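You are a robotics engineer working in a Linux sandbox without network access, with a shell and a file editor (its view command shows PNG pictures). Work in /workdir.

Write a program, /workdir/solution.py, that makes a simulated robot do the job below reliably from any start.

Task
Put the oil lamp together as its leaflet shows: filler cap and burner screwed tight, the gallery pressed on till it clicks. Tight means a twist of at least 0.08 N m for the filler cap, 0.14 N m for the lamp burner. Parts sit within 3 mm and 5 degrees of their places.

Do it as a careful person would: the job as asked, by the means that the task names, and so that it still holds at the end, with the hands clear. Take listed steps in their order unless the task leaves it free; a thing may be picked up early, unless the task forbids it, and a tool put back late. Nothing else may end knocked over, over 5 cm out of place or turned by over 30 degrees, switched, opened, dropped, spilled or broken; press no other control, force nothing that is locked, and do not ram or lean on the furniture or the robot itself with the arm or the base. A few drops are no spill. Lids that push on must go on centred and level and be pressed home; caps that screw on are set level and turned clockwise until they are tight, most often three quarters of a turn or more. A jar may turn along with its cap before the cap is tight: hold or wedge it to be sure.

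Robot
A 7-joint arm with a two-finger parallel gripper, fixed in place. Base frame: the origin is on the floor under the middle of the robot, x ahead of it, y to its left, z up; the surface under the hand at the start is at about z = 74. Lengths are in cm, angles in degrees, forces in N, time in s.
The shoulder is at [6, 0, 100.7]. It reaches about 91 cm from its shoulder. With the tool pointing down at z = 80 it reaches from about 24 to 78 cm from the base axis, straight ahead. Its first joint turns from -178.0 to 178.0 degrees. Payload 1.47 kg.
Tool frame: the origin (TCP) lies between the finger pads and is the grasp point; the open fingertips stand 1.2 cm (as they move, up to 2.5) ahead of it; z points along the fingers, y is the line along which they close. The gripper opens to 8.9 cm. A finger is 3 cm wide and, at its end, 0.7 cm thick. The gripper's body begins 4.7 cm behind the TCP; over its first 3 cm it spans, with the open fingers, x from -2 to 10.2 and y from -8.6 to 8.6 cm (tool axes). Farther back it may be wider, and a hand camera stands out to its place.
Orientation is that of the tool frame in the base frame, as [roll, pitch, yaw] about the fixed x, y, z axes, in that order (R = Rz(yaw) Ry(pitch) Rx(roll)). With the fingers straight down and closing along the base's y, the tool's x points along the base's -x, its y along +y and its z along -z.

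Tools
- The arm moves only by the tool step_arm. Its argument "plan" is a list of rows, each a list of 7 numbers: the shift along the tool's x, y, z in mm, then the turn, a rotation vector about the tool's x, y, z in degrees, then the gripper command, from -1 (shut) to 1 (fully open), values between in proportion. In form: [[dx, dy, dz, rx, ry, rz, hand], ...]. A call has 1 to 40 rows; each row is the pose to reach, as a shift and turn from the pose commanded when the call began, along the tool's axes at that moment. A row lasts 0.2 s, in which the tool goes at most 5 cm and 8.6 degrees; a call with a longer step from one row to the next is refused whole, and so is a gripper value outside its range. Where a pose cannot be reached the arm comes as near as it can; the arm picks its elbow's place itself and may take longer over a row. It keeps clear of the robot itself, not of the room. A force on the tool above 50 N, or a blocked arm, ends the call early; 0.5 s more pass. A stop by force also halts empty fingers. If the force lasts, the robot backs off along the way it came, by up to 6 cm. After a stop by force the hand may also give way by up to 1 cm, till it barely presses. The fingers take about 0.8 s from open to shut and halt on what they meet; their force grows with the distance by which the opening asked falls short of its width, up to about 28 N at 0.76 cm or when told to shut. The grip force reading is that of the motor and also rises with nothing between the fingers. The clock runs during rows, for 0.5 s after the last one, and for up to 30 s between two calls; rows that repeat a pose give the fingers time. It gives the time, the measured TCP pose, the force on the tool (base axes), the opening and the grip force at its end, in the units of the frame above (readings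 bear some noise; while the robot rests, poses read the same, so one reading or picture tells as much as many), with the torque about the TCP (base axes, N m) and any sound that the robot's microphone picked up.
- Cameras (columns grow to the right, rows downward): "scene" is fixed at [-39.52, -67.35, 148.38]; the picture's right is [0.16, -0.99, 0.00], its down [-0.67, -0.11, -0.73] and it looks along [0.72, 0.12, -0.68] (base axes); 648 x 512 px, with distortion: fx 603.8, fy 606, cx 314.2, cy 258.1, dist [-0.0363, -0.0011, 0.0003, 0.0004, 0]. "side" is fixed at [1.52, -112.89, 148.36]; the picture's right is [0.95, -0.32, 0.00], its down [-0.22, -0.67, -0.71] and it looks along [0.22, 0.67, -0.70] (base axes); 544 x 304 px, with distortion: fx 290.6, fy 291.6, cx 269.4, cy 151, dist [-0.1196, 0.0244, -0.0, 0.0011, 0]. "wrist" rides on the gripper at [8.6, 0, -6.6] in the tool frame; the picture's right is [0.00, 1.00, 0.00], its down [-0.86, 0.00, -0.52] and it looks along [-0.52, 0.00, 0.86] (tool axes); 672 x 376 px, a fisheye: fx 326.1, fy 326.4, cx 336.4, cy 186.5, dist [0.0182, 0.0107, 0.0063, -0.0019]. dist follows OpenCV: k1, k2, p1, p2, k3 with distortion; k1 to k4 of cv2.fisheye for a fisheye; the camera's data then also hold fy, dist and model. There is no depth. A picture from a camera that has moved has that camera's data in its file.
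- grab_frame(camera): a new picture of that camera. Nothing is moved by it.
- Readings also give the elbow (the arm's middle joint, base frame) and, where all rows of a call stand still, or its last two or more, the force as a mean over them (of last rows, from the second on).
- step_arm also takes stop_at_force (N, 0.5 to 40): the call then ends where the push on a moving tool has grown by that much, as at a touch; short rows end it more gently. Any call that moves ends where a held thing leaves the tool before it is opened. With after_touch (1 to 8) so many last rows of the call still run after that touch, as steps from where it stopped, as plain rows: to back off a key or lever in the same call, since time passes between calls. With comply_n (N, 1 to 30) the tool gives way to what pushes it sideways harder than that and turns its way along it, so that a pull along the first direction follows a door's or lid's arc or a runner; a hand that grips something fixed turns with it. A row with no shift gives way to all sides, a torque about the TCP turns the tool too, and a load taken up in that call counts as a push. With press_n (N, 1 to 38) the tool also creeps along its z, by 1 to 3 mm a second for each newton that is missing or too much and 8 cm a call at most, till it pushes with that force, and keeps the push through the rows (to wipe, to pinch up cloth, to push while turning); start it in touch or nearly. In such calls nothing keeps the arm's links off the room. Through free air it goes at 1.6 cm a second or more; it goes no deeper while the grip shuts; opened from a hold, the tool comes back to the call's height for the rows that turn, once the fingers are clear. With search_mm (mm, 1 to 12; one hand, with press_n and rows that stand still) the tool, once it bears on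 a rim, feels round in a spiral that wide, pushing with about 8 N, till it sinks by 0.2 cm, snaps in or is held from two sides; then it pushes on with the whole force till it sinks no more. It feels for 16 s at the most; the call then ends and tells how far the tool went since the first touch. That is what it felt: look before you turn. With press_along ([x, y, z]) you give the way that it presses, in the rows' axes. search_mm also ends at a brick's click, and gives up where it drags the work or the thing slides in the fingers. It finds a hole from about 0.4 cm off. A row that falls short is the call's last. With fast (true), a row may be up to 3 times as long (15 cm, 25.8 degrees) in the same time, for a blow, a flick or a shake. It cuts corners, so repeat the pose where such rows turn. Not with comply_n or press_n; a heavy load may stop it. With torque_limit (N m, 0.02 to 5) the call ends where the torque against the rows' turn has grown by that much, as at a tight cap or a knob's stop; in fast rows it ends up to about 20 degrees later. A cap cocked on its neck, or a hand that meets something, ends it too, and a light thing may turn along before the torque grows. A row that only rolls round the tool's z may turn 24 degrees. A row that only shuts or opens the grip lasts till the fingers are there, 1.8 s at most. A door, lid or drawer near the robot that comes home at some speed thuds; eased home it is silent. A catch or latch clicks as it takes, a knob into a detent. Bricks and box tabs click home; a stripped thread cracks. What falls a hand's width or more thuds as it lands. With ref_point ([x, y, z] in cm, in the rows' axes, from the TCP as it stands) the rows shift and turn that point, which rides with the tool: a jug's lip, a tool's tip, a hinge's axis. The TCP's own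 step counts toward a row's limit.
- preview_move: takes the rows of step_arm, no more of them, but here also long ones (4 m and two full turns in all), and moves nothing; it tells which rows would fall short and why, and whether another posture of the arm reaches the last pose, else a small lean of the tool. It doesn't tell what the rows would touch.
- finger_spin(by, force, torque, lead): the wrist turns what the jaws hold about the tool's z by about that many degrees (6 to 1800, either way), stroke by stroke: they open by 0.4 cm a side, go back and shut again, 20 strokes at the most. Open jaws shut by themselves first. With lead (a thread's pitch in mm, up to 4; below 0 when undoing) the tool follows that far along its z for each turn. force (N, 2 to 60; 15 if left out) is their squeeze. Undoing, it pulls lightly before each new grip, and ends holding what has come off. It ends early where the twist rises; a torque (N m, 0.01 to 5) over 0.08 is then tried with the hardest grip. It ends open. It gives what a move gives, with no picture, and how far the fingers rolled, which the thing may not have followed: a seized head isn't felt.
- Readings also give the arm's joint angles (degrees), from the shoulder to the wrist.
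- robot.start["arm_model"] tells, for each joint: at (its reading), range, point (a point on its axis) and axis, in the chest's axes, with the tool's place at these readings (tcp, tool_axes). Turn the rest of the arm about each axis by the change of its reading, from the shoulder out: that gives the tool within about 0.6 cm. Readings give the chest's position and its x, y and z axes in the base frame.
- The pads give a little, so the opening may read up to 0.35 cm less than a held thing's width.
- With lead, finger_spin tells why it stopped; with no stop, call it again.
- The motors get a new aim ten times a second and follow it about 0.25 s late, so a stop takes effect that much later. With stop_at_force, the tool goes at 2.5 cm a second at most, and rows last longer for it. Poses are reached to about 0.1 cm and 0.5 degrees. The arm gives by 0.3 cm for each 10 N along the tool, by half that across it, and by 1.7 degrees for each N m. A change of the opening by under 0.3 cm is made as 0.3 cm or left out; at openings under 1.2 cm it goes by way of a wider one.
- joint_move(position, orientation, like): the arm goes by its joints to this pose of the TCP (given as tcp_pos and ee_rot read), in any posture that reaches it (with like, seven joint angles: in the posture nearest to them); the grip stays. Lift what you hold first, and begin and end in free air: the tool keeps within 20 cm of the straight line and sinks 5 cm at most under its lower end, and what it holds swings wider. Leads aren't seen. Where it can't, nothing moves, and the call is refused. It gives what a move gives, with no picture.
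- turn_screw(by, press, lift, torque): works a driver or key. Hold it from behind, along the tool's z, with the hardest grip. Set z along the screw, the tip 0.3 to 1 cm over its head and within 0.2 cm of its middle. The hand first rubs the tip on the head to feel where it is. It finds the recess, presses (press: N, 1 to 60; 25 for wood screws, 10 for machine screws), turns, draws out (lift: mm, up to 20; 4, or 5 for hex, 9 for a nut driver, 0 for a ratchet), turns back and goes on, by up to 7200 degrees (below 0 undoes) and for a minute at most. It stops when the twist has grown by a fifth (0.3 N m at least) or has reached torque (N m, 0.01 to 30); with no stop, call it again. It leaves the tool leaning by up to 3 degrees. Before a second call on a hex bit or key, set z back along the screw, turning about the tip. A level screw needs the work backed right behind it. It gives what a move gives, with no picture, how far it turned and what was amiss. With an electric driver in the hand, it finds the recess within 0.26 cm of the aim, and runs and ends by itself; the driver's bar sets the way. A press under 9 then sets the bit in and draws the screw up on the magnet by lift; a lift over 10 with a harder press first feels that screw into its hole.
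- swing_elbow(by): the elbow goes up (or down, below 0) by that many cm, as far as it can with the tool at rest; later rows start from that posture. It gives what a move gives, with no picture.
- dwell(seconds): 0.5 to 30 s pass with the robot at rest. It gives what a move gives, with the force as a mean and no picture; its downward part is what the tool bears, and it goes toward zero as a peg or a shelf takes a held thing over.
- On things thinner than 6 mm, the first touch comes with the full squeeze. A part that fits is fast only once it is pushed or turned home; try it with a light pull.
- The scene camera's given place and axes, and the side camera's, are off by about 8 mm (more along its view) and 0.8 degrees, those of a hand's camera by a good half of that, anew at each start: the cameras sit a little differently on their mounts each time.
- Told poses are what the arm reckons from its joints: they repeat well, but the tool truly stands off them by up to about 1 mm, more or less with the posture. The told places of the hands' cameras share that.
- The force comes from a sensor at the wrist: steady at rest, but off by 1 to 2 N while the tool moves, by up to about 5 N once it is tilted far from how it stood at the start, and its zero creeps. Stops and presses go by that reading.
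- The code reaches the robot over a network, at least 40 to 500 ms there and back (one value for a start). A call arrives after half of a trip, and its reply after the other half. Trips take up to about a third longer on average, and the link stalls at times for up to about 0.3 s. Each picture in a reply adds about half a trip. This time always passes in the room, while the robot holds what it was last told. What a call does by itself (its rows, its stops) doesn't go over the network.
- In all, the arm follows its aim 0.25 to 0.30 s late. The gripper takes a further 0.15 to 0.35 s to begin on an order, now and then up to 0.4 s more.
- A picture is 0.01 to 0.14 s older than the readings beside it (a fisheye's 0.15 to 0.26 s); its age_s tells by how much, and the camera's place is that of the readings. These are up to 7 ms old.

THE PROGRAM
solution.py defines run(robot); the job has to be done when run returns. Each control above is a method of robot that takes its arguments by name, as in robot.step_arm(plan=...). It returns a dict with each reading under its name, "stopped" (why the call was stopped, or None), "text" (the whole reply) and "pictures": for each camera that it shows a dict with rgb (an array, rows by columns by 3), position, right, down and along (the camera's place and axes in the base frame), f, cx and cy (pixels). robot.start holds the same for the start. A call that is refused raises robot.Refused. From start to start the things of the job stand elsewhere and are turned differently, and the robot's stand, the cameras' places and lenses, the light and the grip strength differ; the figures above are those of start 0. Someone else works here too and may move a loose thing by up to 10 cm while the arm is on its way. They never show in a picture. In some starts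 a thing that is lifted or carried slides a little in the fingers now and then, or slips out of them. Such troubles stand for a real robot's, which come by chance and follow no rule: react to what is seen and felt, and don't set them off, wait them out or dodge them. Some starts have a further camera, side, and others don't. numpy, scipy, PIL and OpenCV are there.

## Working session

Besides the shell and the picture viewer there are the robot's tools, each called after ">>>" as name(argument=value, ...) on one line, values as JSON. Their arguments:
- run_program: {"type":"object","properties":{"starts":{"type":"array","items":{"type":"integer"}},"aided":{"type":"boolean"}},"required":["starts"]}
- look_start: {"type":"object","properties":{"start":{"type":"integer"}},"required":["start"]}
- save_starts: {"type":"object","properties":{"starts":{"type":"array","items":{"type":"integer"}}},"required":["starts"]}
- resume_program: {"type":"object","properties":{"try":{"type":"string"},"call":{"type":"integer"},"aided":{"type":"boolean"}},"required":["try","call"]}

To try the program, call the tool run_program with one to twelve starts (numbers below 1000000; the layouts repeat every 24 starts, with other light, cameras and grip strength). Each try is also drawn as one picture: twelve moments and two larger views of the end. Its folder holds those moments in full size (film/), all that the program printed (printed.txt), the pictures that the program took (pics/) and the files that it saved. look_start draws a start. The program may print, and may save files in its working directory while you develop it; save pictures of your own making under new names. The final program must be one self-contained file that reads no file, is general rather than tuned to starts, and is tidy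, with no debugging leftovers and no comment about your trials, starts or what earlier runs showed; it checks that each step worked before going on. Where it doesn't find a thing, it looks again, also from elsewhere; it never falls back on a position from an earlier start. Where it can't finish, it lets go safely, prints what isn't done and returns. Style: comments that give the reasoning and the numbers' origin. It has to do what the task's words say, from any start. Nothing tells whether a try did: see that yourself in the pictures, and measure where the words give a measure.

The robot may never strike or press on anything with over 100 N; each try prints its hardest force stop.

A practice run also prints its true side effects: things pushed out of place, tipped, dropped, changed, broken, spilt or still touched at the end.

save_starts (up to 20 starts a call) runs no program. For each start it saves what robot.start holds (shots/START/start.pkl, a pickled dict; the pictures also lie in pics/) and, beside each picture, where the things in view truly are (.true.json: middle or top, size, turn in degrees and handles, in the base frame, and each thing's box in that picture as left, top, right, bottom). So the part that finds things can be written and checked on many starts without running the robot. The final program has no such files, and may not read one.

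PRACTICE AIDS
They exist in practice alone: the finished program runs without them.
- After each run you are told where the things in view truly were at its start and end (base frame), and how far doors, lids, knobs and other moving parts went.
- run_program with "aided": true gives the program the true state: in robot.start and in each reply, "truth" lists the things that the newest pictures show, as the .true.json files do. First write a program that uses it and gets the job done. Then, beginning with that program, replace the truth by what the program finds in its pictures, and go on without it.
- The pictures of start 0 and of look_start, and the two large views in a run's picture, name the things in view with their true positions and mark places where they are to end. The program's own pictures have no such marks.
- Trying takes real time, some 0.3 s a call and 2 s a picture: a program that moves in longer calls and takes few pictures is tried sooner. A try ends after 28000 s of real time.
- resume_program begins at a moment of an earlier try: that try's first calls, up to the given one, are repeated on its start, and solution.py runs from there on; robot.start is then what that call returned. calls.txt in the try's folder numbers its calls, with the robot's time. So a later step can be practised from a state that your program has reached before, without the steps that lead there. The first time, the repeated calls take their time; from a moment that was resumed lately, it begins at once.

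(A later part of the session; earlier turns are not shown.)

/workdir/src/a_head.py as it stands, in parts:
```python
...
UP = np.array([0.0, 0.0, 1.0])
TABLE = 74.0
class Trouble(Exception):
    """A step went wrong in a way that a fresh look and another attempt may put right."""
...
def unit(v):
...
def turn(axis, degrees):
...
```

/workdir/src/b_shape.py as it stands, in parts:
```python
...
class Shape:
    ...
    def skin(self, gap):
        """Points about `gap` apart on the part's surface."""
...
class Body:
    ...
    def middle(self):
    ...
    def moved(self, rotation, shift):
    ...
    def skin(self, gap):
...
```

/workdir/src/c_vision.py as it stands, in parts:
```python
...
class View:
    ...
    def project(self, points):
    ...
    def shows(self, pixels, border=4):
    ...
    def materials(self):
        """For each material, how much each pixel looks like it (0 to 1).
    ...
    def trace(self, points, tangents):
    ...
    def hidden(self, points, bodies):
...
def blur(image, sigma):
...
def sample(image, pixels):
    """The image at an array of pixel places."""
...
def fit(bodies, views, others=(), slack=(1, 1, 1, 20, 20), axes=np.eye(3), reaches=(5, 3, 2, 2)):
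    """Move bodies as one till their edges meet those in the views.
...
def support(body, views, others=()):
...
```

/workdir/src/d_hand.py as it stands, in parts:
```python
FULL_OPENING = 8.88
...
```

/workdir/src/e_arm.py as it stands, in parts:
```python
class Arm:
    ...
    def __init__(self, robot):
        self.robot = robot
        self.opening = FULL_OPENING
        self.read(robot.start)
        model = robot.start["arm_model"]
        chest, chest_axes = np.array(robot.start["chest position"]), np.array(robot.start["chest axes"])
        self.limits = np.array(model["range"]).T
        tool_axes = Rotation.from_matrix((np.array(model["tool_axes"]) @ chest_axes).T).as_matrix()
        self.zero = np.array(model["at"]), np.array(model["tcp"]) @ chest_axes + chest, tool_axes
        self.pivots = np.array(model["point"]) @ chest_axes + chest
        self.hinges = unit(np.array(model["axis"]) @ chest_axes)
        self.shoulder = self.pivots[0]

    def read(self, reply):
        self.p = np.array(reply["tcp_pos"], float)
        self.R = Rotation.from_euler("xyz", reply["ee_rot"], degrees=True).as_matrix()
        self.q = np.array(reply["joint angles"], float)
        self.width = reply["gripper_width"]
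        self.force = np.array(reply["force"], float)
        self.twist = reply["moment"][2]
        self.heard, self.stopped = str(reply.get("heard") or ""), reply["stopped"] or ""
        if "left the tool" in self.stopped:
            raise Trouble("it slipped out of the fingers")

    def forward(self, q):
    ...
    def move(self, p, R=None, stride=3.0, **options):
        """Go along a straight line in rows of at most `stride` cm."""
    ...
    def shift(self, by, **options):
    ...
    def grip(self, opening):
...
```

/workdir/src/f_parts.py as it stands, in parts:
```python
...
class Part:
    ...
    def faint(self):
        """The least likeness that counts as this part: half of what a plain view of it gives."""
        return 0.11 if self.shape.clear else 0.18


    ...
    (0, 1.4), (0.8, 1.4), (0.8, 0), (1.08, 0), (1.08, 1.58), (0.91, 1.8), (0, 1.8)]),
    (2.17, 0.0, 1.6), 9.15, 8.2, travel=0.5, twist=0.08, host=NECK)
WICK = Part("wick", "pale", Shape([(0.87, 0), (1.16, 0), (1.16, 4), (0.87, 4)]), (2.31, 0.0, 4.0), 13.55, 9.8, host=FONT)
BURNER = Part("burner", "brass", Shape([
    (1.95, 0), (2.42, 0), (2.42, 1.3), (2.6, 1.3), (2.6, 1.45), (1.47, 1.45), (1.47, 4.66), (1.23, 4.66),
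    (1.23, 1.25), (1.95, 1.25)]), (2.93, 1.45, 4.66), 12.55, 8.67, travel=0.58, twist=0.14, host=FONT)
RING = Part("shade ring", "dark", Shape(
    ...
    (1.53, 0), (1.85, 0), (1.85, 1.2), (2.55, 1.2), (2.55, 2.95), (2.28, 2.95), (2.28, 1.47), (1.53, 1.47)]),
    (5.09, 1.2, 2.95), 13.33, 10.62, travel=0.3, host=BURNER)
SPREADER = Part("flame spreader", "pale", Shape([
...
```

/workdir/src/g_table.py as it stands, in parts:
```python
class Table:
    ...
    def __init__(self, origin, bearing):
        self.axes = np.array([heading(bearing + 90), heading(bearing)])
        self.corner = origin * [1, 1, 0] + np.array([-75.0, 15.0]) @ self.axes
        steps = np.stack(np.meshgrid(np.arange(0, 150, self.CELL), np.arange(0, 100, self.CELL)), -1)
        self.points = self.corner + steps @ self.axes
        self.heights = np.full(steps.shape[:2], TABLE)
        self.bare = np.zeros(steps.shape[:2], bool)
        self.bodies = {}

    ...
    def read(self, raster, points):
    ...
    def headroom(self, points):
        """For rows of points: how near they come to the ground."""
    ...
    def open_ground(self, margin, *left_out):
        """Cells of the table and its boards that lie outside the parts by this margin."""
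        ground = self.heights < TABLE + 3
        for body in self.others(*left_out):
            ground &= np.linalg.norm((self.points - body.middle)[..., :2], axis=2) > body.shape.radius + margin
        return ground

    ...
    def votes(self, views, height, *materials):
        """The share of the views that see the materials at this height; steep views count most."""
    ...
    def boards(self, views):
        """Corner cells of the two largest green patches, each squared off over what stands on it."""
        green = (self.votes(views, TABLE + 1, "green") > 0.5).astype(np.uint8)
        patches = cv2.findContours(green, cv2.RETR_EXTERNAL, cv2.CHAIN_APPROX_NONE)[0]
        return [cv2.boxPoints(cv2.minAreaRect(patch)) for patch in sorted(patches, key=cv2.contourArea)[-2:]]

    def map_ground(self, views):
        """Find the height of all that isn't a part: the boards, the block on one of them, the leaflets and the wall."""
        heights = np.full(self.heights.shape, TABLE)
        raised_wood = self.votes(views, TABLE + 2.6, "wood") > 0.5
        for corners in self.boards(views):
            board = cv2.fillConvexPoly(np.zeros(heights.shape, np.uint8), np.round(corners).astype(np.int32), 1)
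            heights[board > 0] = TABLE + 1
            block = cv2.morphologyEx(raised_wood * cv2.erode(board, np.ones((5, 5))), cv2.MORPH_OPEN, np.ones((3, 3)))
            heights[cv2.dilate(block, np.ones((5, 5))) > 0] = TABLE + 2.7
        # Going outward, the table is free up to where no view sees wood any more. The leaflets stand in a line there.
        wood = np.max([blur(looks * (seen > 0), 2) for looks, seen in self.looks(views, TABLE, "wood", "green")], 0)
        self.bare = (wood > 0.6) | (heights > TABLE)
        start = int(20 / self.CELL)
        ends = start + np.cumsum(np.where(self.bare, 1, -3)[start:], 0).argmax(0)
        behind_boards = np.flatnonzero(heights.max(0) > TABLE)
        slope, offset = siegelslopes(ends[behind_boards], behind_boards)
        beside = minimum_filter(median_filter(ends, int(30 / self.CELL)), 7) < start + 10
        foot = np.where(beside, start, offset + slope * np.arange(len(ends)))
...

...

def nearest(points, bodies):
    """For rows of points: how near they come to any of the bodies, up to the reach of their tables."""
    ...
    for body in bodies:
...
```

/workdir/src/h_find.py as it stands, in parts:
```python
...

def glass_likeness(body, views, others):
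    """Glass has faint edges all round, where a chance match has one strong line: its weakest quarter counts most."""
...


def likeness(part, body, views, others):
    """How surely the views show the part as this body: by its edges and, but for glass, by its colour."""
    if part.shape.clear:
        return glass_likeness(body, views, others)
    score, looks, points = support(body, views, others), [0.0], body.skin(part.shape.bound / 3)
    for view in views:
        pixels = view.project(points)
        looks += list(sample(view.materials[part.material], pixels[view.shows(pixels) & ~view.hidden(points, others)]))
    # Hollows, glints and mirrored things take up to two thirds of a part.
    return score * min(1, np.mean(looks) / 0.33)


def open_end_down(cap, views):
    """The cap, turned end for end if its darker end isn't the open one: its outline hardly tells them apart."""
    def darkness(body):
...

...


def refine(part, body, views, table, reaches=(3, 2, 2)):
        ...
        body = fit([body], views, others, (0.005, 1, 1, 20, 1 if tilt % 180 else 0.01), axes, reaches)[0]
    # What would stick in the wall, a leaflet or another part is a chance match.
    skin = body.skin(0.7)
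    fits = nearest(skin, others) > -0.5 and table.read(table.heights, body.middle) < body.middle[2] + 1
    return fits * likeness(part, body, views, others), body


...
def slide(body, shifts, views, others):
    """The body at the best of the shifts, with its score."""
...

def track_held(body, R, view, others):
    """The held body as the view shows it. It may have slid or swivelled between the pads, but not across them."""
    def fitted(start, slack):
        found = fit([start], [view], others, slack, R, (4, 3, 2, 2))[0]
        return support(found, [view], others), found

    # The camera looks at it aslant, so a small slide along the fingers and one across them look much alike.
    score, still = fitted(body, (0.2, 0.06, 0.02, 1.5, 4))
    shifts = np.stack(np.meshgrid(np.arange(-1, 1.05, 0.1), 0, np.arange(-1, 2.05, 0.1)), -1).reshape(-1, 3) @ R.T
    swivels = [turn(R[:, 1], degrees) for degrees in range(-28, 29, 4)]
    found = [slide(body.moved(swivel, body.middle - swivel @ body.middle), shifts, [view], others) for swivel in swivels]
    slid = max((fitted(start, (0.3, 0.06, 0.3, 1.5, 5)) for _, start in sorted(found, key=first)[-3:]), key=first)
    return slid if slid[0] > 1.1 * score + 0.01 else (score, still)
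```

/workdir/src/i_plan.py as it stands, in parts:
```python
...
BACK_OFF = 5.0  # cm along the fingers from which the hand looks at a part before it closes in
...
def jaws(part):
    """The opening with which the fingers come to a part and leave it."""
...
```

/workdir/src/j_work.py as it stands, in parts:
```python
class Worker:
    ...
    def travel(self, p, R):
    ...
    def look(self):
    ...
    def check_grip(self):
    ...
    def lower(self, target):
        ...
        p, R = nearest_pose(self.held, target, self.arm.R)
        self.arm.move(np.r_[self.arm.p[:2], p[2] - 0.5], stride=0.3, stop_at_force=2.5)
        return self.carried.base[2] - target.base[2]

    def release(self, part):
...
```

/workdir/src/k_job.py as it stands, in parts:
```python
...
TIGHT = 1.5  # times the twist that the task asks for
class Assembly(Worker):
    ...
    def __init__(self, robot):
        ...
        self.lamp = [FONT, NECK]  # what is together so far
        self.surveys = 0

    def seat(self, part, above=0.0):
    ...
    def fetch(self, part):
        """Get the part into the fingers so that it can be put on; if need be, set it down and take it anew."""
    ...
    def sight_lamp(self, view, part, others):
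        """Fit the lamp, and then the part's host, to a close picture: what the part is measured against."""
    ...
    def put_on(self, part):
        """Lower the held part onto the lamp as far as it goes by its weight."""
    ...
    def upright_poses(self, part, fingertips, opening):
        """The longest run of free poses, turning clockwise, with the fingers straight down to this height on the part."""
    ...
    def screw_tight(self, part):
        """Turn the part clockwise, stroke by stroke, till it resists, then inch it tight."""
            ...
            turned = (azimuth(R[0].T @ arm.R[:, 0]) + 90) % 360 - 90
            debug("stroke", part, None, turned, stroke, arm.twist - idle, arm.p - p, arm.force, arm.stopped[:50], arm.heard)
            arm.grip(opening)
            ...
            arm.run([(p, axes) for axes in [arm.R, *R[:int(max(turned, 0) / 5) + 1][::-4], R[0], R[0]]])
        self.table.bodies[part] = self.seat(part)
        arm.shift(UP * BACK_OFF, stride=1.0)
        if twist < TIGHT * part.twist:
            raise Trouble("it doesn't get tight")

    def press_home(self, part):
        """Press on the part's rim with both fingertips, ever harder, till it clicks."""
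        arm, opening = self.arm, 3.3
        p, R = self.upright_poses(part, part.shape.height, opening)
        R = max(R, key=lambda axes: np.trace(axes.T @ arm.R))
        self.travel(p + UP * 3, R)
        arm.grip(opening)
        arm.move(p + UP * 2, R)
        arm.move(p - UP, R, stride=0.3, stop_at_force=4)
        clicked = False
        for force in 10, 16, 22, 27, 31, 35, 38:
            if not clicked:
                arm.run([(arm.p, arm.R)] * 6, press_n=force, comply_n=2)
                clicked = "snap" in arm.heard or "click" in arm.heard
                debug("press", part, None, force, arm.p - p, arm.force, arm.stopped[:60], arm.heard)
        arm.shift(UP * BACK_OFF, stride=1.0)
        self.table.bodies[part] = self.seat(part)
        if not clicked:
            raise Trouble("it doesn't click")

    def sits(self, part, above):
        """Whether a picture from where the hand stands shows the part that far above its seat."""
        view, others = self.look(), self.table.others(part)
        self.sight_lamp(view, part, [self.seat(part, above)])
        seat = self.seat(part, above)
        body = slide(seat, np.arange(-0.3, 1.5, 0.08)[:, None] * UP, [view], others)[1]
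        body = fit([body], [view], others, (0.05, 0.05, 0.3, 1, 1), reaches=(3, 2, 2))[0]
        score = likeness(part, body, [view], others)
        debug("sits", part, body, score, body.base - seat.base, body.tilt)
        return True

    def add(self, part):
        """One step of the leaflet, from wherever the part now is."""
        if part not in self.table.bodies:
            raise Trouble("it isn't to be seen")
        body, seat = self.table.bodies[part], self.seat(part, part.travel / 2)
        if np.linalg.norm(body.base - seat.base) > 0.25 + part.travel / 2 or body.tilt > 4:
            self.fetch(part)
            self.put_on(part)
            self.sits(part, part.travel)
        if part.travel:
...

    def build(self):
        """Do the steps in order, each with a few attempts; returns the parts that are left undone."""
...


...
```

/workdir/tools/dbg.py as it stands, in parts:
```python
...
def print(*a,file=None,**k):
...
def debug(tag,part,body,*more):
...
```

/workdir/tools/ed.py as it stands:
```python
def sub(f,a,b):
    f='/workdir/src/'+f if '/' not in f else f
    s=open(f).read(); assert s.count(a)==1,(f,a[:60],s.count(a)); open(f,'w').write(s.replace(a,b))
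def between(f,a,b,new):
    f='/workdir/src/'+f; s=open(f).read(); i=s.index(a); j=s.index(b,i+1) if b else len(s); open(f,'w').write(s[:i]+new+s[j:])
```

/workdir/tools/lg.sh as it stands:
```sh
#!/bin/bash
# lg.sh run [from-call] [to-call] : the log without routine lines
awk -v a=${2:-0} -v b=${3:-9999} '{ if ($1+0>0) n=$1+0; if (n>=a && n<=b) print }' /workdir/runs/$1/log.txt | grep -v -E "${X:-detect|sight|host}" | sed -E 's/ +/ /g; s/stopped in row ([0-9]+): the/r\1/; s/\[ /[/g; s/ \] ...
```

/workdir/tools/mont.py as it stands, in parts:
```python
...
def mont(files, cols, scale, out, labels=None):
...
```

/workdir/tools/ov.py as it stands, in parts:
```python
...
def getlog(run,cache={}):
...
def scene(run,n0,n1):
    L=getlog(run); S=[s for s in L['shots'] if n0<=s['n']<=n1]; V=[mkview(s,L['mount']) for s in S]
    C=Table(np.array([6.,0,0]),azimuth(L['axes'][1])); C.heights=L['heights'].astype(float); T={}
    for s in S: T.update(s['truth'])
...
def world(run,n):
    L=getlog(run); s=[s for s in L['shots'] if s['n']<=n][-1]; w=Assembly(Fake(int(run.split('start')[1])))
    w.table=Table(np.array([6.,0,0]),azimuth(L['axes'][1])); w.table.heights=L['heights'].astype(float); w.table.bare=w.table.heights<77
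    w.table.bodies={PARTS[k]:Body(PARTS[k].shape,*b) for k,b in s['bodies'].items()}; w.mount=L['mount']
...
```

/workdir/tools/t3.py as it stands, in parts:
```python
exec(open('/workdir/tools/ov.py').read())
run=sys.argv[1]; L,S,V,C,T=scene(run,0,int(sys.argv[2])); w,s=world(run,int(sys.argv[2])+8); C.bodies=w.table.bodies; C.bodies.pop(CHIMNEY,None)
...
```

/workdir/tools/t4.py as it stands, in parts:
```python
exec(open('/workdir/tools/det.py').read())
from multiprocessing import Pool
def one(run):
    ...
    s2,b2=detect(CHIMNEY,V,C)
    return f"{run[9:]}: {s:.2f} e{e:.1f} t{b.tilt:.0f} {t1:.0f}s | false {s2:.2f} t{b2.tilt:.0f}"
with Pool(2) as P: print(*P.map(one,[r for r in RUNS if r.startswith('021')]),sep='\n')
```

View /workdir/v/a.png

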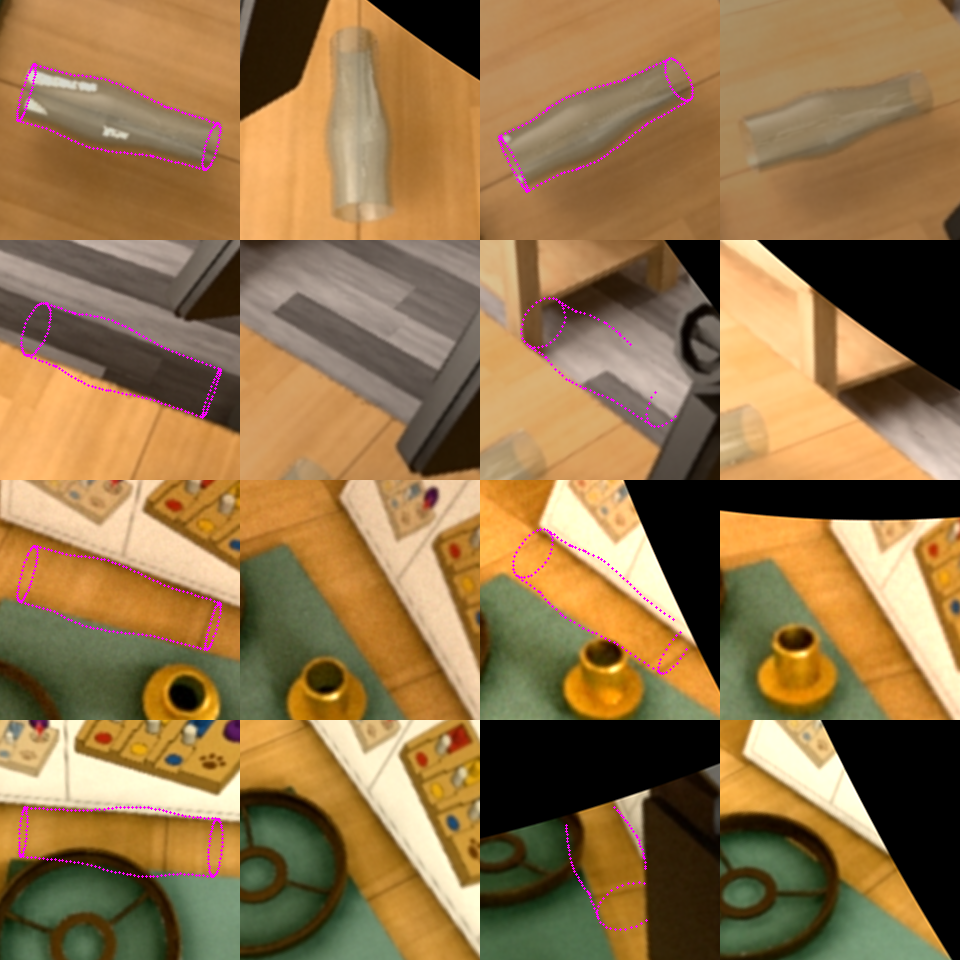

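```bash
cd /workdir; python3 - <<'E'
import sys; sys.path.insert(0,'/workdir/tools')
from ed import *
between('h_find.py','def likeness(','def open_end_down','''def likeness(part, body, views, others):
    """How surely the views show the part as this body, by its edges and its colour."""
    looks, points = [0.0], body.skin(part.shape.bound / 3)
    for view in views:
        pixels = view.project(points)
        material = 1 - view.materials["wood"] if part.shape.clear else view.materials[part.material]
        looks += list(sample(material, pixels[view.shows(pixels) & ~view.hidden(points, others)]))
    if part.shape.clear:
        return glass_support(body, views, others) * min(1, np.mean(looks) / 0.6) ** 2
    # Hollows, glints and mirrored things take up to two thirds of a part.
    return support(body, views, others) * min(1, np.mean(looks) / 0.33)


''')
sub('h_find.py','def glass_likeness','def glass_support')
sub('h_find.py',"fits = nearest(skin, others) > -0.5 and table.read(table.heights, body.middle) < body.middle[2] + 1",
 "fits = nearest(skin, others) > -0.5 and table.headroom(body.middle[None]) > -1 and table.read(table.top, body.middle)")
sub('h_find.py',"# What would stick in the wall, a leaflet or another part is a chance match.","# What would stick in a leaflet or another part, or hang beyond the table's edge, is a chance match.")
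sub('g_table.py',"self.bare = np.zeros(steps.shape[:2], bool)","self.bare = self.top = np.zeros(steps.shape[:2], bool)")
sub('g_table.py',"        start = int(20 / self.CELL)\n","        self.top = cv2.morphologyEx(self.bare.astype(np.uint8), cv2.MORPH_CLOSE, np.ones((45, 45))) > 0\n        start = int(20 / self.CELL)\n")
sub('g_table.py',"ground = self.heights < TABLE + 3\n","ground = self.top & (self.heights < TABLE + 3)\n")
sub('f_parts.py',"return 0.11 if","return 0.08 if")
sub('/workdir/tools/ov.py',"C.heights=L['heights'].astype(float); T={}","C.heights=L['heights'].astype(float); C.top=C.bare=C.heights<77; T={}")
sub('/workdir/tools/ov.py',"w.table.bare=w.table.heights<77","w.table.top=w.table.bare=w.table.heights<77")
E
export OMP_NUM_THREADS=1 OPENBLAS_NUM_THREADS=1; time python3 tools/t4.py;  python3 tools/t3.py 025_start10 47 | head -1
```

```text
13: 0.26 e0.1 t0 4s | false 0.08 t0
14: 0.22 e0.2 t0 4s | false 0.12 t86
17: 0.24 e0.2 t0 4s | false 0.06 t0
18: 0.17 e0.1 t0 3s | false 0.09 t28
21: 0.22 e0.1 t0 4s | false 0.05 t0
22: 0.26 e0.1 t0 4s | false 0.07 t95
23: 0.20 e0.1 t0 4s | false 0.06 t0
24: 0.11 e0.2 t94 10s | false 0.10 t85
28: 0.18 e0.2 t0 4s | false 0.11 t30
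29: 0.22 e0.1 t0 3s | false 0.11 t27
33: 0.26 e0.2 t0 4s | false 0.07 t27
13 0.17178772709691342 [ 56.502 -38.133  82.25 ] [56.5, -38.2, 82.2]
real	1m13.439s
user	2m20.713s
sys	0m0.721s
```

```bash
cd /workdir; python3 - <<'E'
import sys; sys.path.insert(0,'/workdir/tools')
from ed import *
sub('h_find.py','''        material = 1 - view.materials["wood"] if part.shape.clear else view.materials[part.material]
''','''        material = view.materials[part.material] + part.shape.clear * view.materials["green"]
''')
sub('h_find.py',"min(1, np.mean(looks) / 0.6) ** 2","min(1, np.mean(looks) / 0.5) ** 2")
sub('g_table.py',"        self.top = cv2.morphologyEx(self.bare.astype(np.uint8), cv2.MORPH_CLOSE, np.ones((45, 45))) > 0\n",
'''        plain = blur(self.votes(views, TABLE, "wood", "green", "brass"), 2) > 0.6
        self.top = cv2.morphologyEx(plain.astype(np.uint8), cv2.MORPH_CLOSE, np.ones((45, 45))) > 0
''')
sub('/workdir/tools/t4.py','    return f"','    return C.top*120+C.bare*60+(C.heights>74)*60, f"')
sub('/workdir/tools/t4.py',"with Pool(2) as P: print(*P.map(one,[r for r in RUNS if r.startswith('021')]),sep='\\n')","with Pool(2) as P: R=P.map(one,[r for r in RUNS if r.startswith('021')])\nprint(*[r[1] for r in R],sep='\\n'); mont([cv2.cvtColor(r[0].astype(np.uint8)[::-1,::-1].copy(),cv2.COLOR_GRAY2BGR) for r in R],4,0.6,'v/a.png')")
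E
export OMP_NUM_THREADS=1 OPENBLAS_NUM_THREADS=1; time python3 tools/t4.py;  python3 tools/t3.py 025_start10 47 | head -1; python3 tools/t4.py >/dev/null
```

```text
13: 0.26 e0.1 t0 3s | false 0.05 t85
14: 0.22 e0.2 t0 3s | false 0.10 t27
17: 0.24 e0.2 t0 3s | false 0.05 t96
18: 0.17 e0.1 t0 3s | false 0.07 t0
21: 0.22 e0.1 t0 3s | false 0.08 t15
22: 0.26 e0.1 t0 3s | false 0.07 t95
23: 0.20 e0.1 t0 3s | false 0.07 t95
24: 0.11 e0.2 t94 9s | false 0.10 t85
28: 0.18 e0.2 t0 4s | false 0.08 t85
29: 0.22 e0.1 t0 3s | false 0.11 t27
33: 0.26 e0.2 t0 3s | false 0.07 t27
13 0.17178772709691342 [ 56.502 -38.133  82.25 ] [56.5, -38.2, 82.2]
real	1m9.079s
user	2m11.926s
sys	0m0.526s
```

View /workdir/v/a.png

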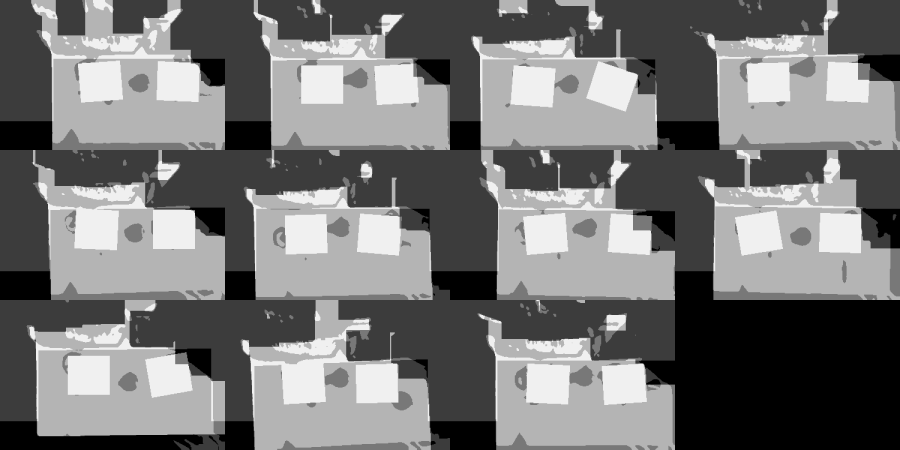

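```bash
cd /workdir; python3 - <<'E'
import sys; sys.path.insert(0,'/workdir/tools')
from ed import *
between('g_table.py','        plain = blur','        start = int(20','''        top = cv2.convexHull(largest_patches(self.bare)[-1])
        self.top = cv2.fillConvexPoly(np.zeros(heights.shape, np.uint8), top, 1) > 0
''')
between('g_table.py','        green = (self.votes','    def map_ground','''        patches = largest_patches(self.votes(views, TABLE + 1, "green") > 0.5)[-2:]
        return [cv2.boxPoints(cv2.minAreaRect(patch)) for patch in patches]

''')
sub('g_table.py','def nearest(points','''def largest_patches(raster):
    """The outlines of the raster's patches, the largest last."""
    return sorted(cv2.findContours(raster.astype(np.uint8), cv2.RETR_EXTERNAL, cv2.CHAIN_APPROX_NONE)[0], key=cv2.contourArea)


def nearest(points''')
E
export OMP_NUM_THREADS=1 OPENBLAS_NUM_THREADS=1; python3 tools/t4.py | tr '\n' ';'
cat > tools/slides.py <<'E'
exec(open('/workdir/tools/ov.py').read())
KEY={'filler cap':'filler cap','wick':'tube wick','burner':'lamp burner','shade ring':'shade ring','gallery':'chimney gallery','flame spreader':'flame spreader','chimney':'lamp chimney','shade':'lamp shade','dust cover':'dust cover'}
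for run in sorted(glob.glob('runs/'+sys.argv[1]+'*/log.pkl')):
    L=getlog(run.split('/')[1]); last=None
    for s in L['shots']:
        m=[x for x in s['marks'] if x[0] in('held','hover')]
        if not m or KEY[m[0][1]] not in s['truth']: continue
        t=s['truth'][KEY[m[0][1]]]; c=(np.array(t['centre'])-s['p'])@s['R']
        if m[0][0]=='hover': last=None; continue
        if last is not None and np.linalg.norm(c-last)>0.22: print(run.split('/')[1],s['n'],m[0][1],(c-last).round(2),'g',(-UP@s['R']).round(2),t['tilt'])
        last=c
E
python3 tools/slides.py 02
```

```text
13: 0.26 e0.1 t0 3s | false 0.05 t95;14: 0.22 e0.2 t0 3s | false 0.10 t27;17: 0.24 e0.2 t0 3s | false 0.05 t96;18: 0.17 e0.1 t0 3s | false 0.07 t0;21: 0.22 e0.1 t0 3s | false 0.05 t96;22: 0.26 e0.1 t0 4s | false 0.07 t95;23: 0.20 e0.1 t0 3s | false 0.04 t84;24: 0.11 e0.2 t94 10s | false 0.10 t95;28: 0.18 e0.2 t0 4s | false 0.11 t30;29: 0.22 e0.1 t0 3s | false 0.11 t27;33: 0.26 e0.2 t0 3s | false 0.07 t27;025_start1 279 shade ring [-0.08 -0.09  0.63] g [ 0.   -0.02  1.  ] 4
```

```bash
cd /workdir; python3 - <<'E'
import sys; sys.path.insert(0,'/workdir/tools')
from ed import *
between('h_find.py','def track_held',None,'''def track_held(body, R, view, others):
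    """The held body as the view shows it. It may have swivelled between the pads or slid down them, but not across."""
    down = unit(R[:, 1] * R[2, 1] - UP)
    axes = np.c_[np.cross(R[:, 1], down), R[:, 1], down]

    def fitted(start, slack):
        found = fit([start], [view], others, slack, axes, (4, 3, 2, 2))[0]
        return support(found, [view], others), found

    score, still = fitted(body, (0.2, 0.06, 0.01, 1.5, 4))
    shifts = np.stack(np.meshgrid([-0.2, 0, 0.2], 0, np.arange(0, 2.5, 0.1)), -1).reshape(-1, 3) @ axes.T
    swivels = [turn(R[:, 1], degrees) for degrees in range(-28, 29, 4)]
    found = [slide(body.moved(swivel, body.middle - swivel @ body.middle), shifts, [view], others) for swivel in swivels]
    slid = max((fitted(start, (0.01, 0.06, 0.2, 1.5, 5)) for _, start in sorted(found, key=first)[-3:]), key=first)
    # The camera looks at it aslant, so a slide down and a shift sideways look much alike. Only the slide can be large.
    plausible = np.linalg.norm(still.middle - body.middle) < 0.22
    return slid if slid[0] > (1.3 if plausible else 0.95) * score else (score, still)
''')
sub('e_arm.py','''        self.heard, self.stopped = str(reply.get("heard") or ""), reply["stopped"] or ""
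        if "left the tool" in self.stopped:
            raise Trouble("it slipped out of the fingers")
''','''        self.stopped = reply["stopped"] or ""
        self.heard += str(reply.get("heard") or "")
''')
sub('e_arm.py','''        self.opening = FULL_OPENING
''','''        self.opening, self.heard = FULL_OPENING, ""
''')
sub('j_work.py','''stride=0.3, stop_at_force=2.5)
''','''stride=0.3, stop_at_force=2.5)
        self.check_grip()
''')
sub('f_parts.py','9.15, 8.2, travel=0.5','9.15, 8.2, travel=0.35')
sub('f_parts.py','travel=0.58','travel=0.62')
sub('f_parts.py','travel=0.3, host=BURNER','travel=0.1, host=BURNER')
between('k_job.py','    def press_home','    def build','''    def press_home(self, part):
        """Press on the part's rim with both fingertips, ever harder, till it clicks."""
        arm, opening = self.arm, 3.3
        p, R = self.upright_poses(part, part.shape.height, opening)
        R = max(R, key=lambda axes: np.trace(axes.T @ arm.R))
        self.travel(p + UP * 3, R)
        arm.grip(opening)
        arm.move(p + UP * 2, R)
        arm.heard = ""
        arm.move(p - UP, R, stride=0.3, stop_at_force=4)
        for force in 10, 16, 22, 27, 31, 35, 38:
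            if part not in self.fastened:
                arm.run([(arm.p, arm.R)] * 6, press_n=force, comply_n=2)
                debug("press", part, None, force, arm.p - p, arm.force, arm.stopped[:60], arm.heard)
            if "snap" in arm.heard or "click" in arm.heard:
                self.fastened.add(part)
        arm.shift(UP, stride=0.5)
        arm.grip(jaws(part))
        arm.move(p + UP * BACK_OFF, R, stride=1.0)
        if part not in self.fastened:
            raise Trouble("it doesn't click")

    def check_seat(self, part, above):
        """Make sure, in a picture from where the hand stands, that the part is that far above its seat."""
        view, others = self.look(), self.table.others(part)
        self.sight_lamp(view, part, [self.seat(part, above)])
        seat = self.table.bodies[part] = self.seat(part, above)
        body = slide(seat, np.arange(-0.3, 1.5, 0.08)[:, None] * UP, [view], others)[1]
        body = fit([body], [view], others, (0.05, 0.05, 0.3, 1, 1), reaches=(3, 2, 2))[0]
        score = likeness(part, body, [view], others)
        debug("sits", part, body, score, body.base - seat.base, body.tilt)
        if score < 0.7 * part.faint or np.linalg.norm(body.base - seat.base) > 0.3 or body.tilt > 4:
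            raise Trouble("it doesn't sit in its place")

    def add(self, part):
        """One step of the leaflet, from wherever the part now is."""
        if part not in self.table.bodies:
            raise Trouble("it isn't to be seen")
        body, seat = self.table.bodies[part], self.seat(part, part.travel / 2)
        if np.linalg.norm(body.base - seat.base) > 0.25 + part.travel / 2 or body.tilt > 4:
            if part in self.fastened:
                raise Trouble("it is fast, but not seen in its place")
            self.fetch(part)
            self.put_on(part)
            self.check_seat(part, part.travel)
        if part.travel and part not in self.fastened:
            self.screw_tight(part) if part.twist else self.press_home(part)
            self.check_seat(part, 0)
        self.table.bodies[part] = self.seat(part)
        self.lamp.append(part)

''')
sub('k_job.py','''        self.surveys = 0
''','''        self.fastened = set()  # what has got tight or has clicked
        self.surveys = 0
''')
sub('k_job.py','''        self.table.bodies[part] = self.seat(part)
        arm.shift(UP * BACK_OFF, stride=1.0)
        if twist < TIGHT * part.twist:
            raise Trouble("it doesn't get tight")
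''','''        arm.shift(UP * BACK_OFF, stride=1.0)
        if twist < TIGHT * part.twist:
            raise Trouble("it doesn't get tight")
        self.fastened.add(part)
''')
sub('k_job.py',", arm.stopped[:50], arm.heard)",", arm.stopped[:50])")
E
python3 tools/build.py tools/dbg.py
```

```text
(no output)
```

>>> run_program(starts=[0,4,7,17,18,22], aided=true)

```text
start 0: the program ran to its end; ended at 1010 s after 608 calls; force stops 0; side effects: none; picture: runs/026_start0/film.png
truly, at the start (base frame, cm): lamp font middle [40.2, -46.8, 80.8], turned -34.0 degrees; tube wick middle [45.9, -22.8, 75.1], turned -125.0 degrees; shade ring middle [68.7, -25.3, 75.9], turned -124.0 degrees; flame spreader middle [65.4, -36.7, 76.7], turned -100.0 degrees; lamp chimney middle [5.1, -50.5, 76.5], turned 70.0 degrees; lamp shade middle [26.5, -74.7, 79.5], turned -84.0 degrees; dust cover middle [24.2, -56.3, 76.4], turned -75.0 degrees; filler cap middle [62.5, -16.0, 75.9], turned 90.0 degrees; lamp burner middle [52.4, -29.9, 77.3], turned 43.0 degrees; chimney gallery middle [57.6, -34.7, 76.5], turned -124.0 degrees; shade board middle [24.4, -66.8, 74.5], turned -135.0 degrees
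truly, at the end (base frame, cm): lamp font middle [40.3, -46.6, 80.8], turned -31.0 degrees; tube wick middle [40.3, -46.7, 85.8], turned -179.0 degrees; shade ring middle [40.3, -46.6, 85.1], turned -149.0 degrees; flame spreader middle [40.3, -46.6, 87.7], turned -73.0 degrees; lamp chimney middle [42.7, -47.5, 93.6], turned 135.0 degrees; lamp shade middle [26.5, -74.7, 79.5], turned -84.0 degrees; dust cover middle [24.2, -56.3, 76.4], turned -75.0 degrees; filler cap middle [44.3, -49.1, 83.1], turned -112.0 degrees; lamp burner middle [40.3, -46.6, 85.0], turned 28.0 degrees; chimney gallery middle [40.3, -46.6, 86.1], turned -139.0 degrees

start 4: the program ran to its end; ended at 615 s after 409 calls; force stops 0; side effects: none; picture: runs/026_start4/film.png
truly, at the start (base frame, cm): lamp font middle [39.6, -51.0, 80.8], turned -47.0 degrees; tube wick middle [59.3, -29.9, 77.0], turned 53.0 degrees; shade ring middle [74.2, -33.5, 75.9], turned -104.0 degrees; flame spreader middle [60.2, -43.6, 75.8], turned -10.0 degrees; lamp chimney middle [20.3, -61.5, 82.2], turned 38.0 degrees; lamp shade middle [27.5, -78.0, 79.5], turned -133.0 degrees; dust cover middle [16.2, -68.2, 76.4], turned -36.0 degrees; filler cap middle [58.9, -21.4, 75.9], turned -42.0 degrees; lamp burner middle [51.6, -34.0, 77.3], turned -137.0 degrees; chimney gallery middle [58.0, -38.6, 76.5], turned -129.0 degrees
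truly, at the end (base frame, cm): lamp font middle [39.6, -50.9, 80.8], turned -46.0 degrees; tube wick middle [39.7, -51.0, 85.8], turned 20.0 degrees; shade ring middle [39.7, -50.9, 85.1], turned -86.0 degrees; flame spreader middle [60.2, -43.7, 75.8], turned -11.0 degrees; lamp chimney middle [20.3, -61.5, 82.2], turned 38.0 degrees; lamp shade middle [27.5, -78.0, 79.5], turned -133.0 degrees; dust cover middle [16.2, -68.2, 76.4], turned -36.0 degrees; filler cap middle [42.9, -54.3, 83.1], turned -70.0 degrees; lamp burner middle [39.6, -50.9, 85.0], turned -155.0 degrees; chimney gallery middle [39.6, -50.9, 86.1], turned -124.0 degrees; burner board middle [62.5, -35.3, 75.3], turned -137.0 degrees; treat puzzle leaflet middle [82.7, -54.3, 87.3], turned -135.0 degrees

start 7: the program ran to its end; ended at 793 s after 491 calls; force stops 0; side effects: lamp shade is still touched; picture: runs/026_start7/film.png
truly, at the start (base frame, cm): lamp font middle [32.9, -51.0, 80.8], turned 128.0 degrees; tube wick middle [49.0, -25.6, 77.0], turned -39.0 degrees; shade ring middle [67.0, -32.7, 75.9], turned -20.0 degrees; flame spreader middle [55.1, -25.9, 76.7], turned -91.0 degrees; lamp chimney middle [1.6, -76.4, 82.2], turned 71.0 degrees; lamp shade middle [29.0, -72.7, 79.5], turned 159.0 degrees; dust cover middle [11.9, -59.2, 75.9], turned -65.0 degrees; filler cap middle [50.3, -34.8, 75.9], turned 85.0 degrees; lamp burner middle [42.5, -30.4, 77.1], turned -88.0 degrees; chimney gallery middle [52.3, -45.0, 76.5], turned 101.0 degrees; burner board middle [54.4, -38.3, 75.3], turned -134.0 degrees
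truly, at the end (base frame, cm): lamp font middle [32.9, -51.0, 80.8], turned 127.0 degrees; tube wick middle [32.9, -51.0, 85.8], turned -77.0 degrees; shade ring middle [32.8, -51.0, 85.1], turned -59.0 degrees; flame spreader middle [32.9, -51.0, 87.7], turned -115.0 degrees; lamp chimney middle [31.2, -53.1, 93.7], turned 101.0 degrees; lamp shade middle [-3.2, -54.4, 118.0], turned 169.0 degrees; dust cover middle [11.9, -59.2, 75.9], turned -65.0 degrees; filler cap middle [30.0, -47.2, 83.1], turned 66.0 degrees; lamp burner middle [32.9, -51.0, 85.0], turned -125.0 degrees; chimney gallery middle [32.9, -51.0, 86.1], turned 79.0 degrees

start 17: the program ran to its end; ended at 356 s after 229 calls; force stops 0; side effects: none; picture: runs/026_start17/film.png
truly, at the start (base frame, cm): lamp font middle [64.4, -6.0, 80.8], turned -99.0 degrees; tube wick middle [52.8, 22.4, 77.0], turned -94.0 degrees; shade ring middle [70.1, 23.9, 75.9], turned 110.0 degrees; flame spreader middle [69.9, 12.1, 76.7], turned 102.0 degrees; lamp chimney middle [62.1, -43.1, 82.2], turned -3.0 degrees; lamp shade middle [71.9, -31.1, 79.5], turned -114.0 degrees; dust cover middle [52.4, -37.1, 76.4], turned -150.0 degrees; filler cap middle [50.8, 35.7, 75.1], turned -157.0 degrees; lamp burner middle [54.4, 12.7, 77.3], turned -95.0 degrees; chimney gallery middle [63.3, 10.4, 76.5], turned -95.0 degrees
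truly, at the end (base frame, cm): lamp font middle [64.4, -6.0, 80.8], turned -99.0 degrees; tube wick middle [52.8, 22.4, 77.0], turned -94.0 degrees; shade ring middle [70.1, 23.9, 75.9], turned 110.0 degrees; flame spreader middle [69.9, 12.1, 76.7], turned 102.0 degrees; lamp chimney middle [62.1, -43.1, 82.2], turned -3.0 degrees; lamp shade middle [71.9, -31.1, 79.5], turned -114.0 degrees; dust cover middle [52.4, -37.1, 76.4], turned -150.0 degrees; filler cap middle [42.2, 41.6, 75.1], turned 48.0 degrees; lamp burner middle [54.4, 12.7, 77.3], turned -95.0 degrees; chimney gallery middle [63.3, 10.4, 76.5], turned -95.0 degrees; burner board middle [63.4, 19.0, 75.3], turned -95.0 degrees

start 18: the program ran to its end; ended at 317 s after 184 calls; force stops 0; side effects: none; picture: runs/026_start18/film.png
truly, at the start (base frame, cm): lamp font middle [43.9, -59.5, 80.8], turned 136.0 degrees; tube wick middle [58.0, -22.6, 77.0], turned 114.0 degrees; shade ring middle [68.5, -32.7, 75.9], turned 110.0 degrees; flame spreader middle [60.1, -48.1, 76.7], turned -6.0 degrees; lamp chimney middle [5.9, -67.3, 82.2], turned -159.0 degrees; lamp shade middle [18.1, -79.0, 79.5], turned -26.0 degrees; dust cover middle [11.7, -61.6, 76.4], turned 40.0 degrees; filler cap middle [52.4, -15.7, 74.9], turned -120.0 degrees; lamp burner middle [40.7, -30.4, 77.1], turned 79.0 degrees; chimney gallery middle [50.6, -41.3, 76.5], turned -135.0 degrees; burner board middle [56.2, -35.0, 75.3], turned -135.0 degrees; shade board middle [17.5, -71.6, 74.5], turned -139.0 degrees
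truly, at the end (base frame, cm): lamp font middle [43.9, -59.5, 80.8], turned 136.0 degrees; tube wick middle [58.0, -22.6, 77.0], turned 114.0 degrees; shade ring middle [68.5, -32.7, 75.9], turned 110.0 degrees; flame spreader middle [60.1, -48.1, 76.7], turned -6.0 degrees; lamp chimney middle [5.9, -67.3, 82.2], turned -159.0 degrees; lamp shade middle [18.1, -79.0, 79.5], turned -26.0 degrees; dust cover middle [11.7, -61.6, 76.4], turned 40.0 degrees; filler cap middle [52.4, -15.7, 74.9], turned -120.0 degrees; lamp burner middle [40.7, -30.4, 77.1], turned 79.0 degrees; chimney gallery middle [50.6, -41.3, 76.5], turned -135.0 degrees; burner board middle [56.2, -35.0, 75.3], turned -135.0 degrees

start 22: the program ran to its end; ended at 382 s after 221 calls; force stops 0; side effects: none; picture: runs/026_start22/film.png
truly, at the start (base frame, cm): lamp font middle [68.7, -4.3, 80.8], turned 65.0 degrees; tube wick middle [58.2, 21.5, 77.0], turned 4.0 degrees; shade ring middle [63.0, 33.8, 75.9], turned 151.0 degrees; flame spreader middle [73.0, 14.9, 76.7], turned -66.0 degrees; lamp chimney middle [57.6, -41.1, 82.2], turned 58.0 degrees; lamp shade middle [71.6, -35.8, 79.5], turned 70.0 degrees; dust cover middle [53.2, -28.4, 76.4], turned 36.0 degrees; filler cap middle [48.7, 20.1, 74.9], turned -130.0 degrees; lamp burner middle [56.6, 12.5, 77.3], turned -90.0 degrees; chimney gallery middle [65.6, 11.1, 76.5], turned -90.0 degrees
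truly, at the end (base frame, cm): lamp font middle [68.7, -4.3, 80.8], turned 65.0 degrees; tube wick middle [58.2, 21.5, 77.0], turned 4.0 degrees; shade ring middle [63.0, 33.8, 75.9], turned 151.0 degrees; flame spreader middle [73.0, 14.9, 76.7], turned -66.0 degrees; lamp chimney middle [57.6, -41.1, 82.2], turned 58.0 degrees; lamp shade middle [71.6, -35.8, 79.5], turned 70.0 degrees; dust cover middle [53.2, -28.4, 76.4], turned 36.0 degrees; filler cap middle [44.7, 38.8, 75.1], turned -135.0 degrees; lamp burner middle [56.6, 12.5, 77.3], turned -90.0 degrees; chimney gallery middle [65.6, 11.1, 76.5], turned -90.0 degrees; burner board middle [65.1, 19.6, 75.3], turned -90.0 degrees
```

```bash
cd /workdir; export W=125; X="detect|host|inch|stroke|press" tools/lg.sh 026_start0 490 | head -24; echo; X="detect|host|inch|stroke|press|sight" tools/lg.sh 026_start7 390 | tail -24; echo;  X="detect|host|sight|font" tools/lg.sh 026_start4 280 | tail -12
```

```text
519 845s font font e[-0.09 -0.07 -0.02] tilt 0/0 yaw -31.0 0.21 -33.97 0.03 [0.29 0.38 -0.28 -0. -0.01 0.]
530 874s inspect chimney e[0.08 0.06 -0.04] tilt 94/95 0.12
530 874s plan chimney True 50.00 [-9.94 0. 10.09] 44.40
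535 886s hover chimney e[0.65 -0.43 -0.04] tilt 95/95 0.12
538 892s grip chimney 3.73
540 894s held chimney e[0.66 -0.6 -0.01] tilt 95/94 T[-0.62 -0. 0.64] 0.18 [-0.12 -0.02 0.1] 0.13
545 903s held chimney e[-0.01 -0.06 -0.87] tilt 0/2 T[-0.63 0.04 0.59] 0.25 [-0. 0.06 0.] 0.26
545 903s sight font e[-0.3 0.08 -0.02] tilt 0/0 0.26 [-0.21 0.15 -0.]
548 907s held chimney e[0.02 -0.1 -0.86] tilt 0/2 T[-0.6 0.03 0.62] 0.30 [0.01 0.03 0.01] 0.33
548 907s sight font e[-0.54 0.04 -0.02] tilt 0/0 0.19 [-0.24 -0.04 -0.]
550 910s lower chimney e[0.01 -0.08 -0.91] tilt 0/2 0.67 [0.7 -0.1 0.5] r6 force on
551 914s ease chimney e[-0.05 -0.13 -0.95] tilt 1/1 0.63 [0.6 0.1 3.5] 
554 918s sight font e[-0. -0.01 -0.02] tilt 0/0 0.29 [0.53 -0.05 -0.]
554 918s sits chimney e[-2.39 0.9 -0.73] tilt 0/24 0.02 [0.04 0.08 -0.45] 0.44
chimney: it doesn't sit in its place
597 981s font font e[-0.02 -0.14 -0.02] tilt 0/0 yaw -31.0 0.20 -33.97 0.08 [0.29 0.38 -0.28 -0. -0.01 0.]
608 1009s inspect chimney e[-60.28 3.52 -11.09] tilt 28/24 0.02
chimney: it is no longer where it was seen
['chimney', 'shade', 'dust cover']
END 608 calls 109 pics 1135 s real 121 cpu

398 655s lower shade e[-0.36 -0.12 0.03] tilt 0/8 1.86 [0.8 0.8 -2.5] r3 force on
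400 656s held shade e[-0.26 0.06 0.08] tilt 11/8 T[0.02 0.18 -0.21] 0.28 [-0.14 0.14 0.17] 10.93
403 660s lower shade e[-0.87 -0.16 0.12] tilt 0/6 2.35 [1.7 1.3 -1.4] r2 force on
405 661s held shade e[-0.71 -0.02 0.17] tilt 9/6 T[0.28 0.35 -0.58] 0.22 [-0.16 0.05 0.12] 8.91
408 666s lower shade e[-0.7 -0.01 0.24] tilt 0/3 2.27 [0.7 0.8 -2.1] r3 force on
410 667s held shade e[-0.76 -0.03 0.21] tilt 0/3 T[0.37 0.36 -0.59] 0.21 [0.02 0. -0.01] 0.36
413 671s lower shade e[-0.83 -0.17 0.27] tilt 1/1 2.80 [1. 1.2 -1.7] r3 force on
415 672s held shade e[-0.65 -0.03 0.11] tilt 0/1 T[0.36 0.31 -0.46] 0.26 [-0.08 0. 0.23] 0.36
418 675s lower shade e[-0.81 -0.14 0.08] tilt 1/3 3.41 [1.4 1.4 -1.8] r3 force on
420 676s held shade e[-1.05 -0.2 -0.03] tilt 1/3 T[0.77 0.37 -0.64] 0.18 [0.25 0.03 -0.03] 0.29
423 680s lower shade e[-1.76 -0.73 -0.25] tilt 1/16 3.48 [0.9 0.7 -2.] r4 force on
shade: it doesn't go onto its place
426 683s held shade e[-1.74 -0.8 -0.14] tilt 10/16 T[1.51 0.22 -1.17] 0.05 [-0.01 -0.04 -0.01] 11.07
431 690s held shade e[-1.76 0.22 -0.48] tilt 1/26 T[1.46 0.22 -1.09] 0.07 [-0.05 -0.03 0.07] 1.30
476 745s font font e[0.04 0.04 -0.02] tilt 0/0 yaw 127.0 0.22 128.99 0.02 [0.36 -0.36 -0.71 0. -0.01 -0.]
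476 745s plan shade True -60.00 [7.46 0. 5.75] 60.00
481 781s hover shade e[0.01 0.09 0.02] tilt 0/0 0.35
484 786s grip shade 6.47
486 788s held shade e[0.04 0.13 0.04] tilt 1/0 T[-0.05 0.13 -0.01] 0.36 [-0.06 0.13 0.03] 0.67
shade: it found no way there; nothing moved
489 792s held shade e[-0. 0.13 0.03] tilt 1/0 T[-0.01 0.13 -0.03] 0.30 [-0. -0.02 -0.02] 0.16
shade: it found no way there; nothing moved
['shade', 'dust cover']
END 489 calls 98 pics 958 s real 152 cpu

280 438s sits gallery e[0.01 0.01 -0.06] tilt 0/0 0.32 [0.04 -0.01 -0.05] 0.34
295 457s inspect spreader e[0.47 1.24 0.03] tilt 79/77 0.09
flame spreader: it is no longer where it was seen
350 532s inspect spreader e[-0.02 0.12 0.03] tilt 77/77 0.33
350 532s plan spreader True -10.00 [-0.74 0. 4.79] 66.59
flame spreader: no free way for the hand
409 614s inspect spreader e[0.49 1.13 0.03] tilt 78/77 0.10
flame spreader: it is no longer where it was seen
['flame spreader', 'chimney', 'shade', 'dust cover']
END 409 calls 78 pics 655 s real 64 cpu
```

```bash
cd /workdir; export W=125; for s in 17 18 22; do X="detect|host|inch|stroke|sight|font" tools/lg.sh 026_start$s | head -16; echo; done
```

```text
 60 106s inspect cap e[-0.05 0.05 -0.02] tilt 89/90 0.35
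 60 106s plan cap True -70.00 [1.15 0. 2.47] 18.86
 64 114s hover cap e[-0.11 0.03 -0.02] tilt 90/90 0.27
 67 119s grip cap 2.12
 69 120s held cap e[-0.15 0.23 -0.25] tilt 93/92 T[-0.34 0.05 0.15] 0.33 [-0.31 0.1 0.25] 2.46
 heard thud
 jm [47.75 26.82 -0.78 76.17 -18.01 85.68 116.96] [49.2 26.8 -2.9 76.8 -17.1 84.2 116.4] the held thing left the tool; the co
filler cap: it slipped out of the fingers
132 204s inspect cap e[-0.01 -0.02 0.] tilt 180/180 0.36
132 204s plan cap False -120.00 [-0.11 0. 1.8] 60.00
139 227s hover cap e[0.02 -0.02 0.] tilt 180/180 0.28
142 232s grip cap 2.16
144 233s held cap e[-0.05 0.04 -0.04] tilt 178/179 T[-0.04 -0.06 -0.] 0.22 [0.01 0.01 0.01] 2.14
149 240s held cap e[-0.08 0.01 0.08] tilt 105/103 T[-0.09 0.05 -0.05] 0.23 [-0. 0.04 -0.] 0.21
167 267s inspect cap e[-0.04 0.01 -0.02] tilt 90/90 0.40
167 267s plan cap True -30.00 [-0.4 0. 2.89] 59.71

 60 102s inspect cap e[-0.03 -0.11 0.01] tilt 180/180 0.31
 60 102s plan cap False -120.00 [-0.11 0. 1.8] 60.00
 jm [11.84 32.68 -2.12 103.05 -49.77 84.69 140.91] [6.1 28.4 -3.1 106.3 -39.4 76.9 112.2] the arm was blocked; the commanded 
filler cap: the arm stopped on its way
120 197s inspect cap e[-0.04 -0.08 0.02] tilt 180/180 0.29
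120 197s plan cap False -120.00 [-0.11 0. 1.8] 60.00
 jm [12.53 28.97 -2.04 109.24 -53.41 80.6 140.96] [8.4 26.1 -3.2 110.7 -46.8 76.6 123.9] the arm was blocked (hand on somethi
filler cap: the arm stopped on its way
180 294s inspect cap e[-0.02 -0.1 0.02] tilt 180/180 0.29
180 294s plan cap False -120.00 [-0.11 0. 1.8] 60.00
 jm [11.57 33.93 -2.14 100.92 -48.63 86.08 140.93] [5.2 29. -2.8 105.2 -36.9 77. 108.5] the arm was blocked; the commanded po
filler cap: the arm stopped on its way
['filler cap', 'wick', 'burner', 'shade ring', 'gallery', 'flame spreader', 'chimney', 'shade', 'dust cover']
END 184 calls 46 pics 393 s real 102 cpu

 62 121s inspect cap e[-0.06 -0.03 0.01] tilt 180/180 0.35
 62 121s plan cap False -120.00 [-0.11 0. 1.8] 60.00
 69 148s hover cap e[-0.09 -0.03 0.] tilt 180/180 0.33
 72 154s grip cap 2.16
 74 156s held cap e[-0.06 -0.01 0.] tilt 179/180 T[0. 0.06 -0.01] 0.24 [-0.02 -0. -0.04] 0.67
 79 163s held cap e[-0.09 0.01 -0.05] tilt 109/105 T[-0.06 0.05 0.07] 0.29 [-0.02 0.02 0.] 4.11
 97 193s inspect cap e[-0.08 0.05 -0.02] tilt 90/90 0.41
 97 193s plan cap True -30.00 [-0.4 0. 2.89] 59.65
 jm [73.38 41.98 -2.79 87.62 -49.69 87.09 135.16] [60.7 31. -3.8 98.3 -27.3 69.9 74.6] the arm was blocked (hand on something
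filler cap: the arm stopped on its way
157 283s inspect cap e[-0.07 0.05 -0.01] tilt 91/90 0.42
157 283s plan cap True -30.00 [-0.4 0. 2.89] 60.56
 jm [73.64 42.86 -2.84 86.6 -49.89 88.18 135.35] [59.2 31.2 -2.1 98.4 -27. 69.7 71.9] the arm was blocked (hand on something 
filler cap: the arm stopped on its way
217 371s inspect cap e[-0.09 0.06 -0.01] tilt 90/90 0.40
217 371s plan cap True -30.00 [-0.4 0. 2.89] 60.11
```

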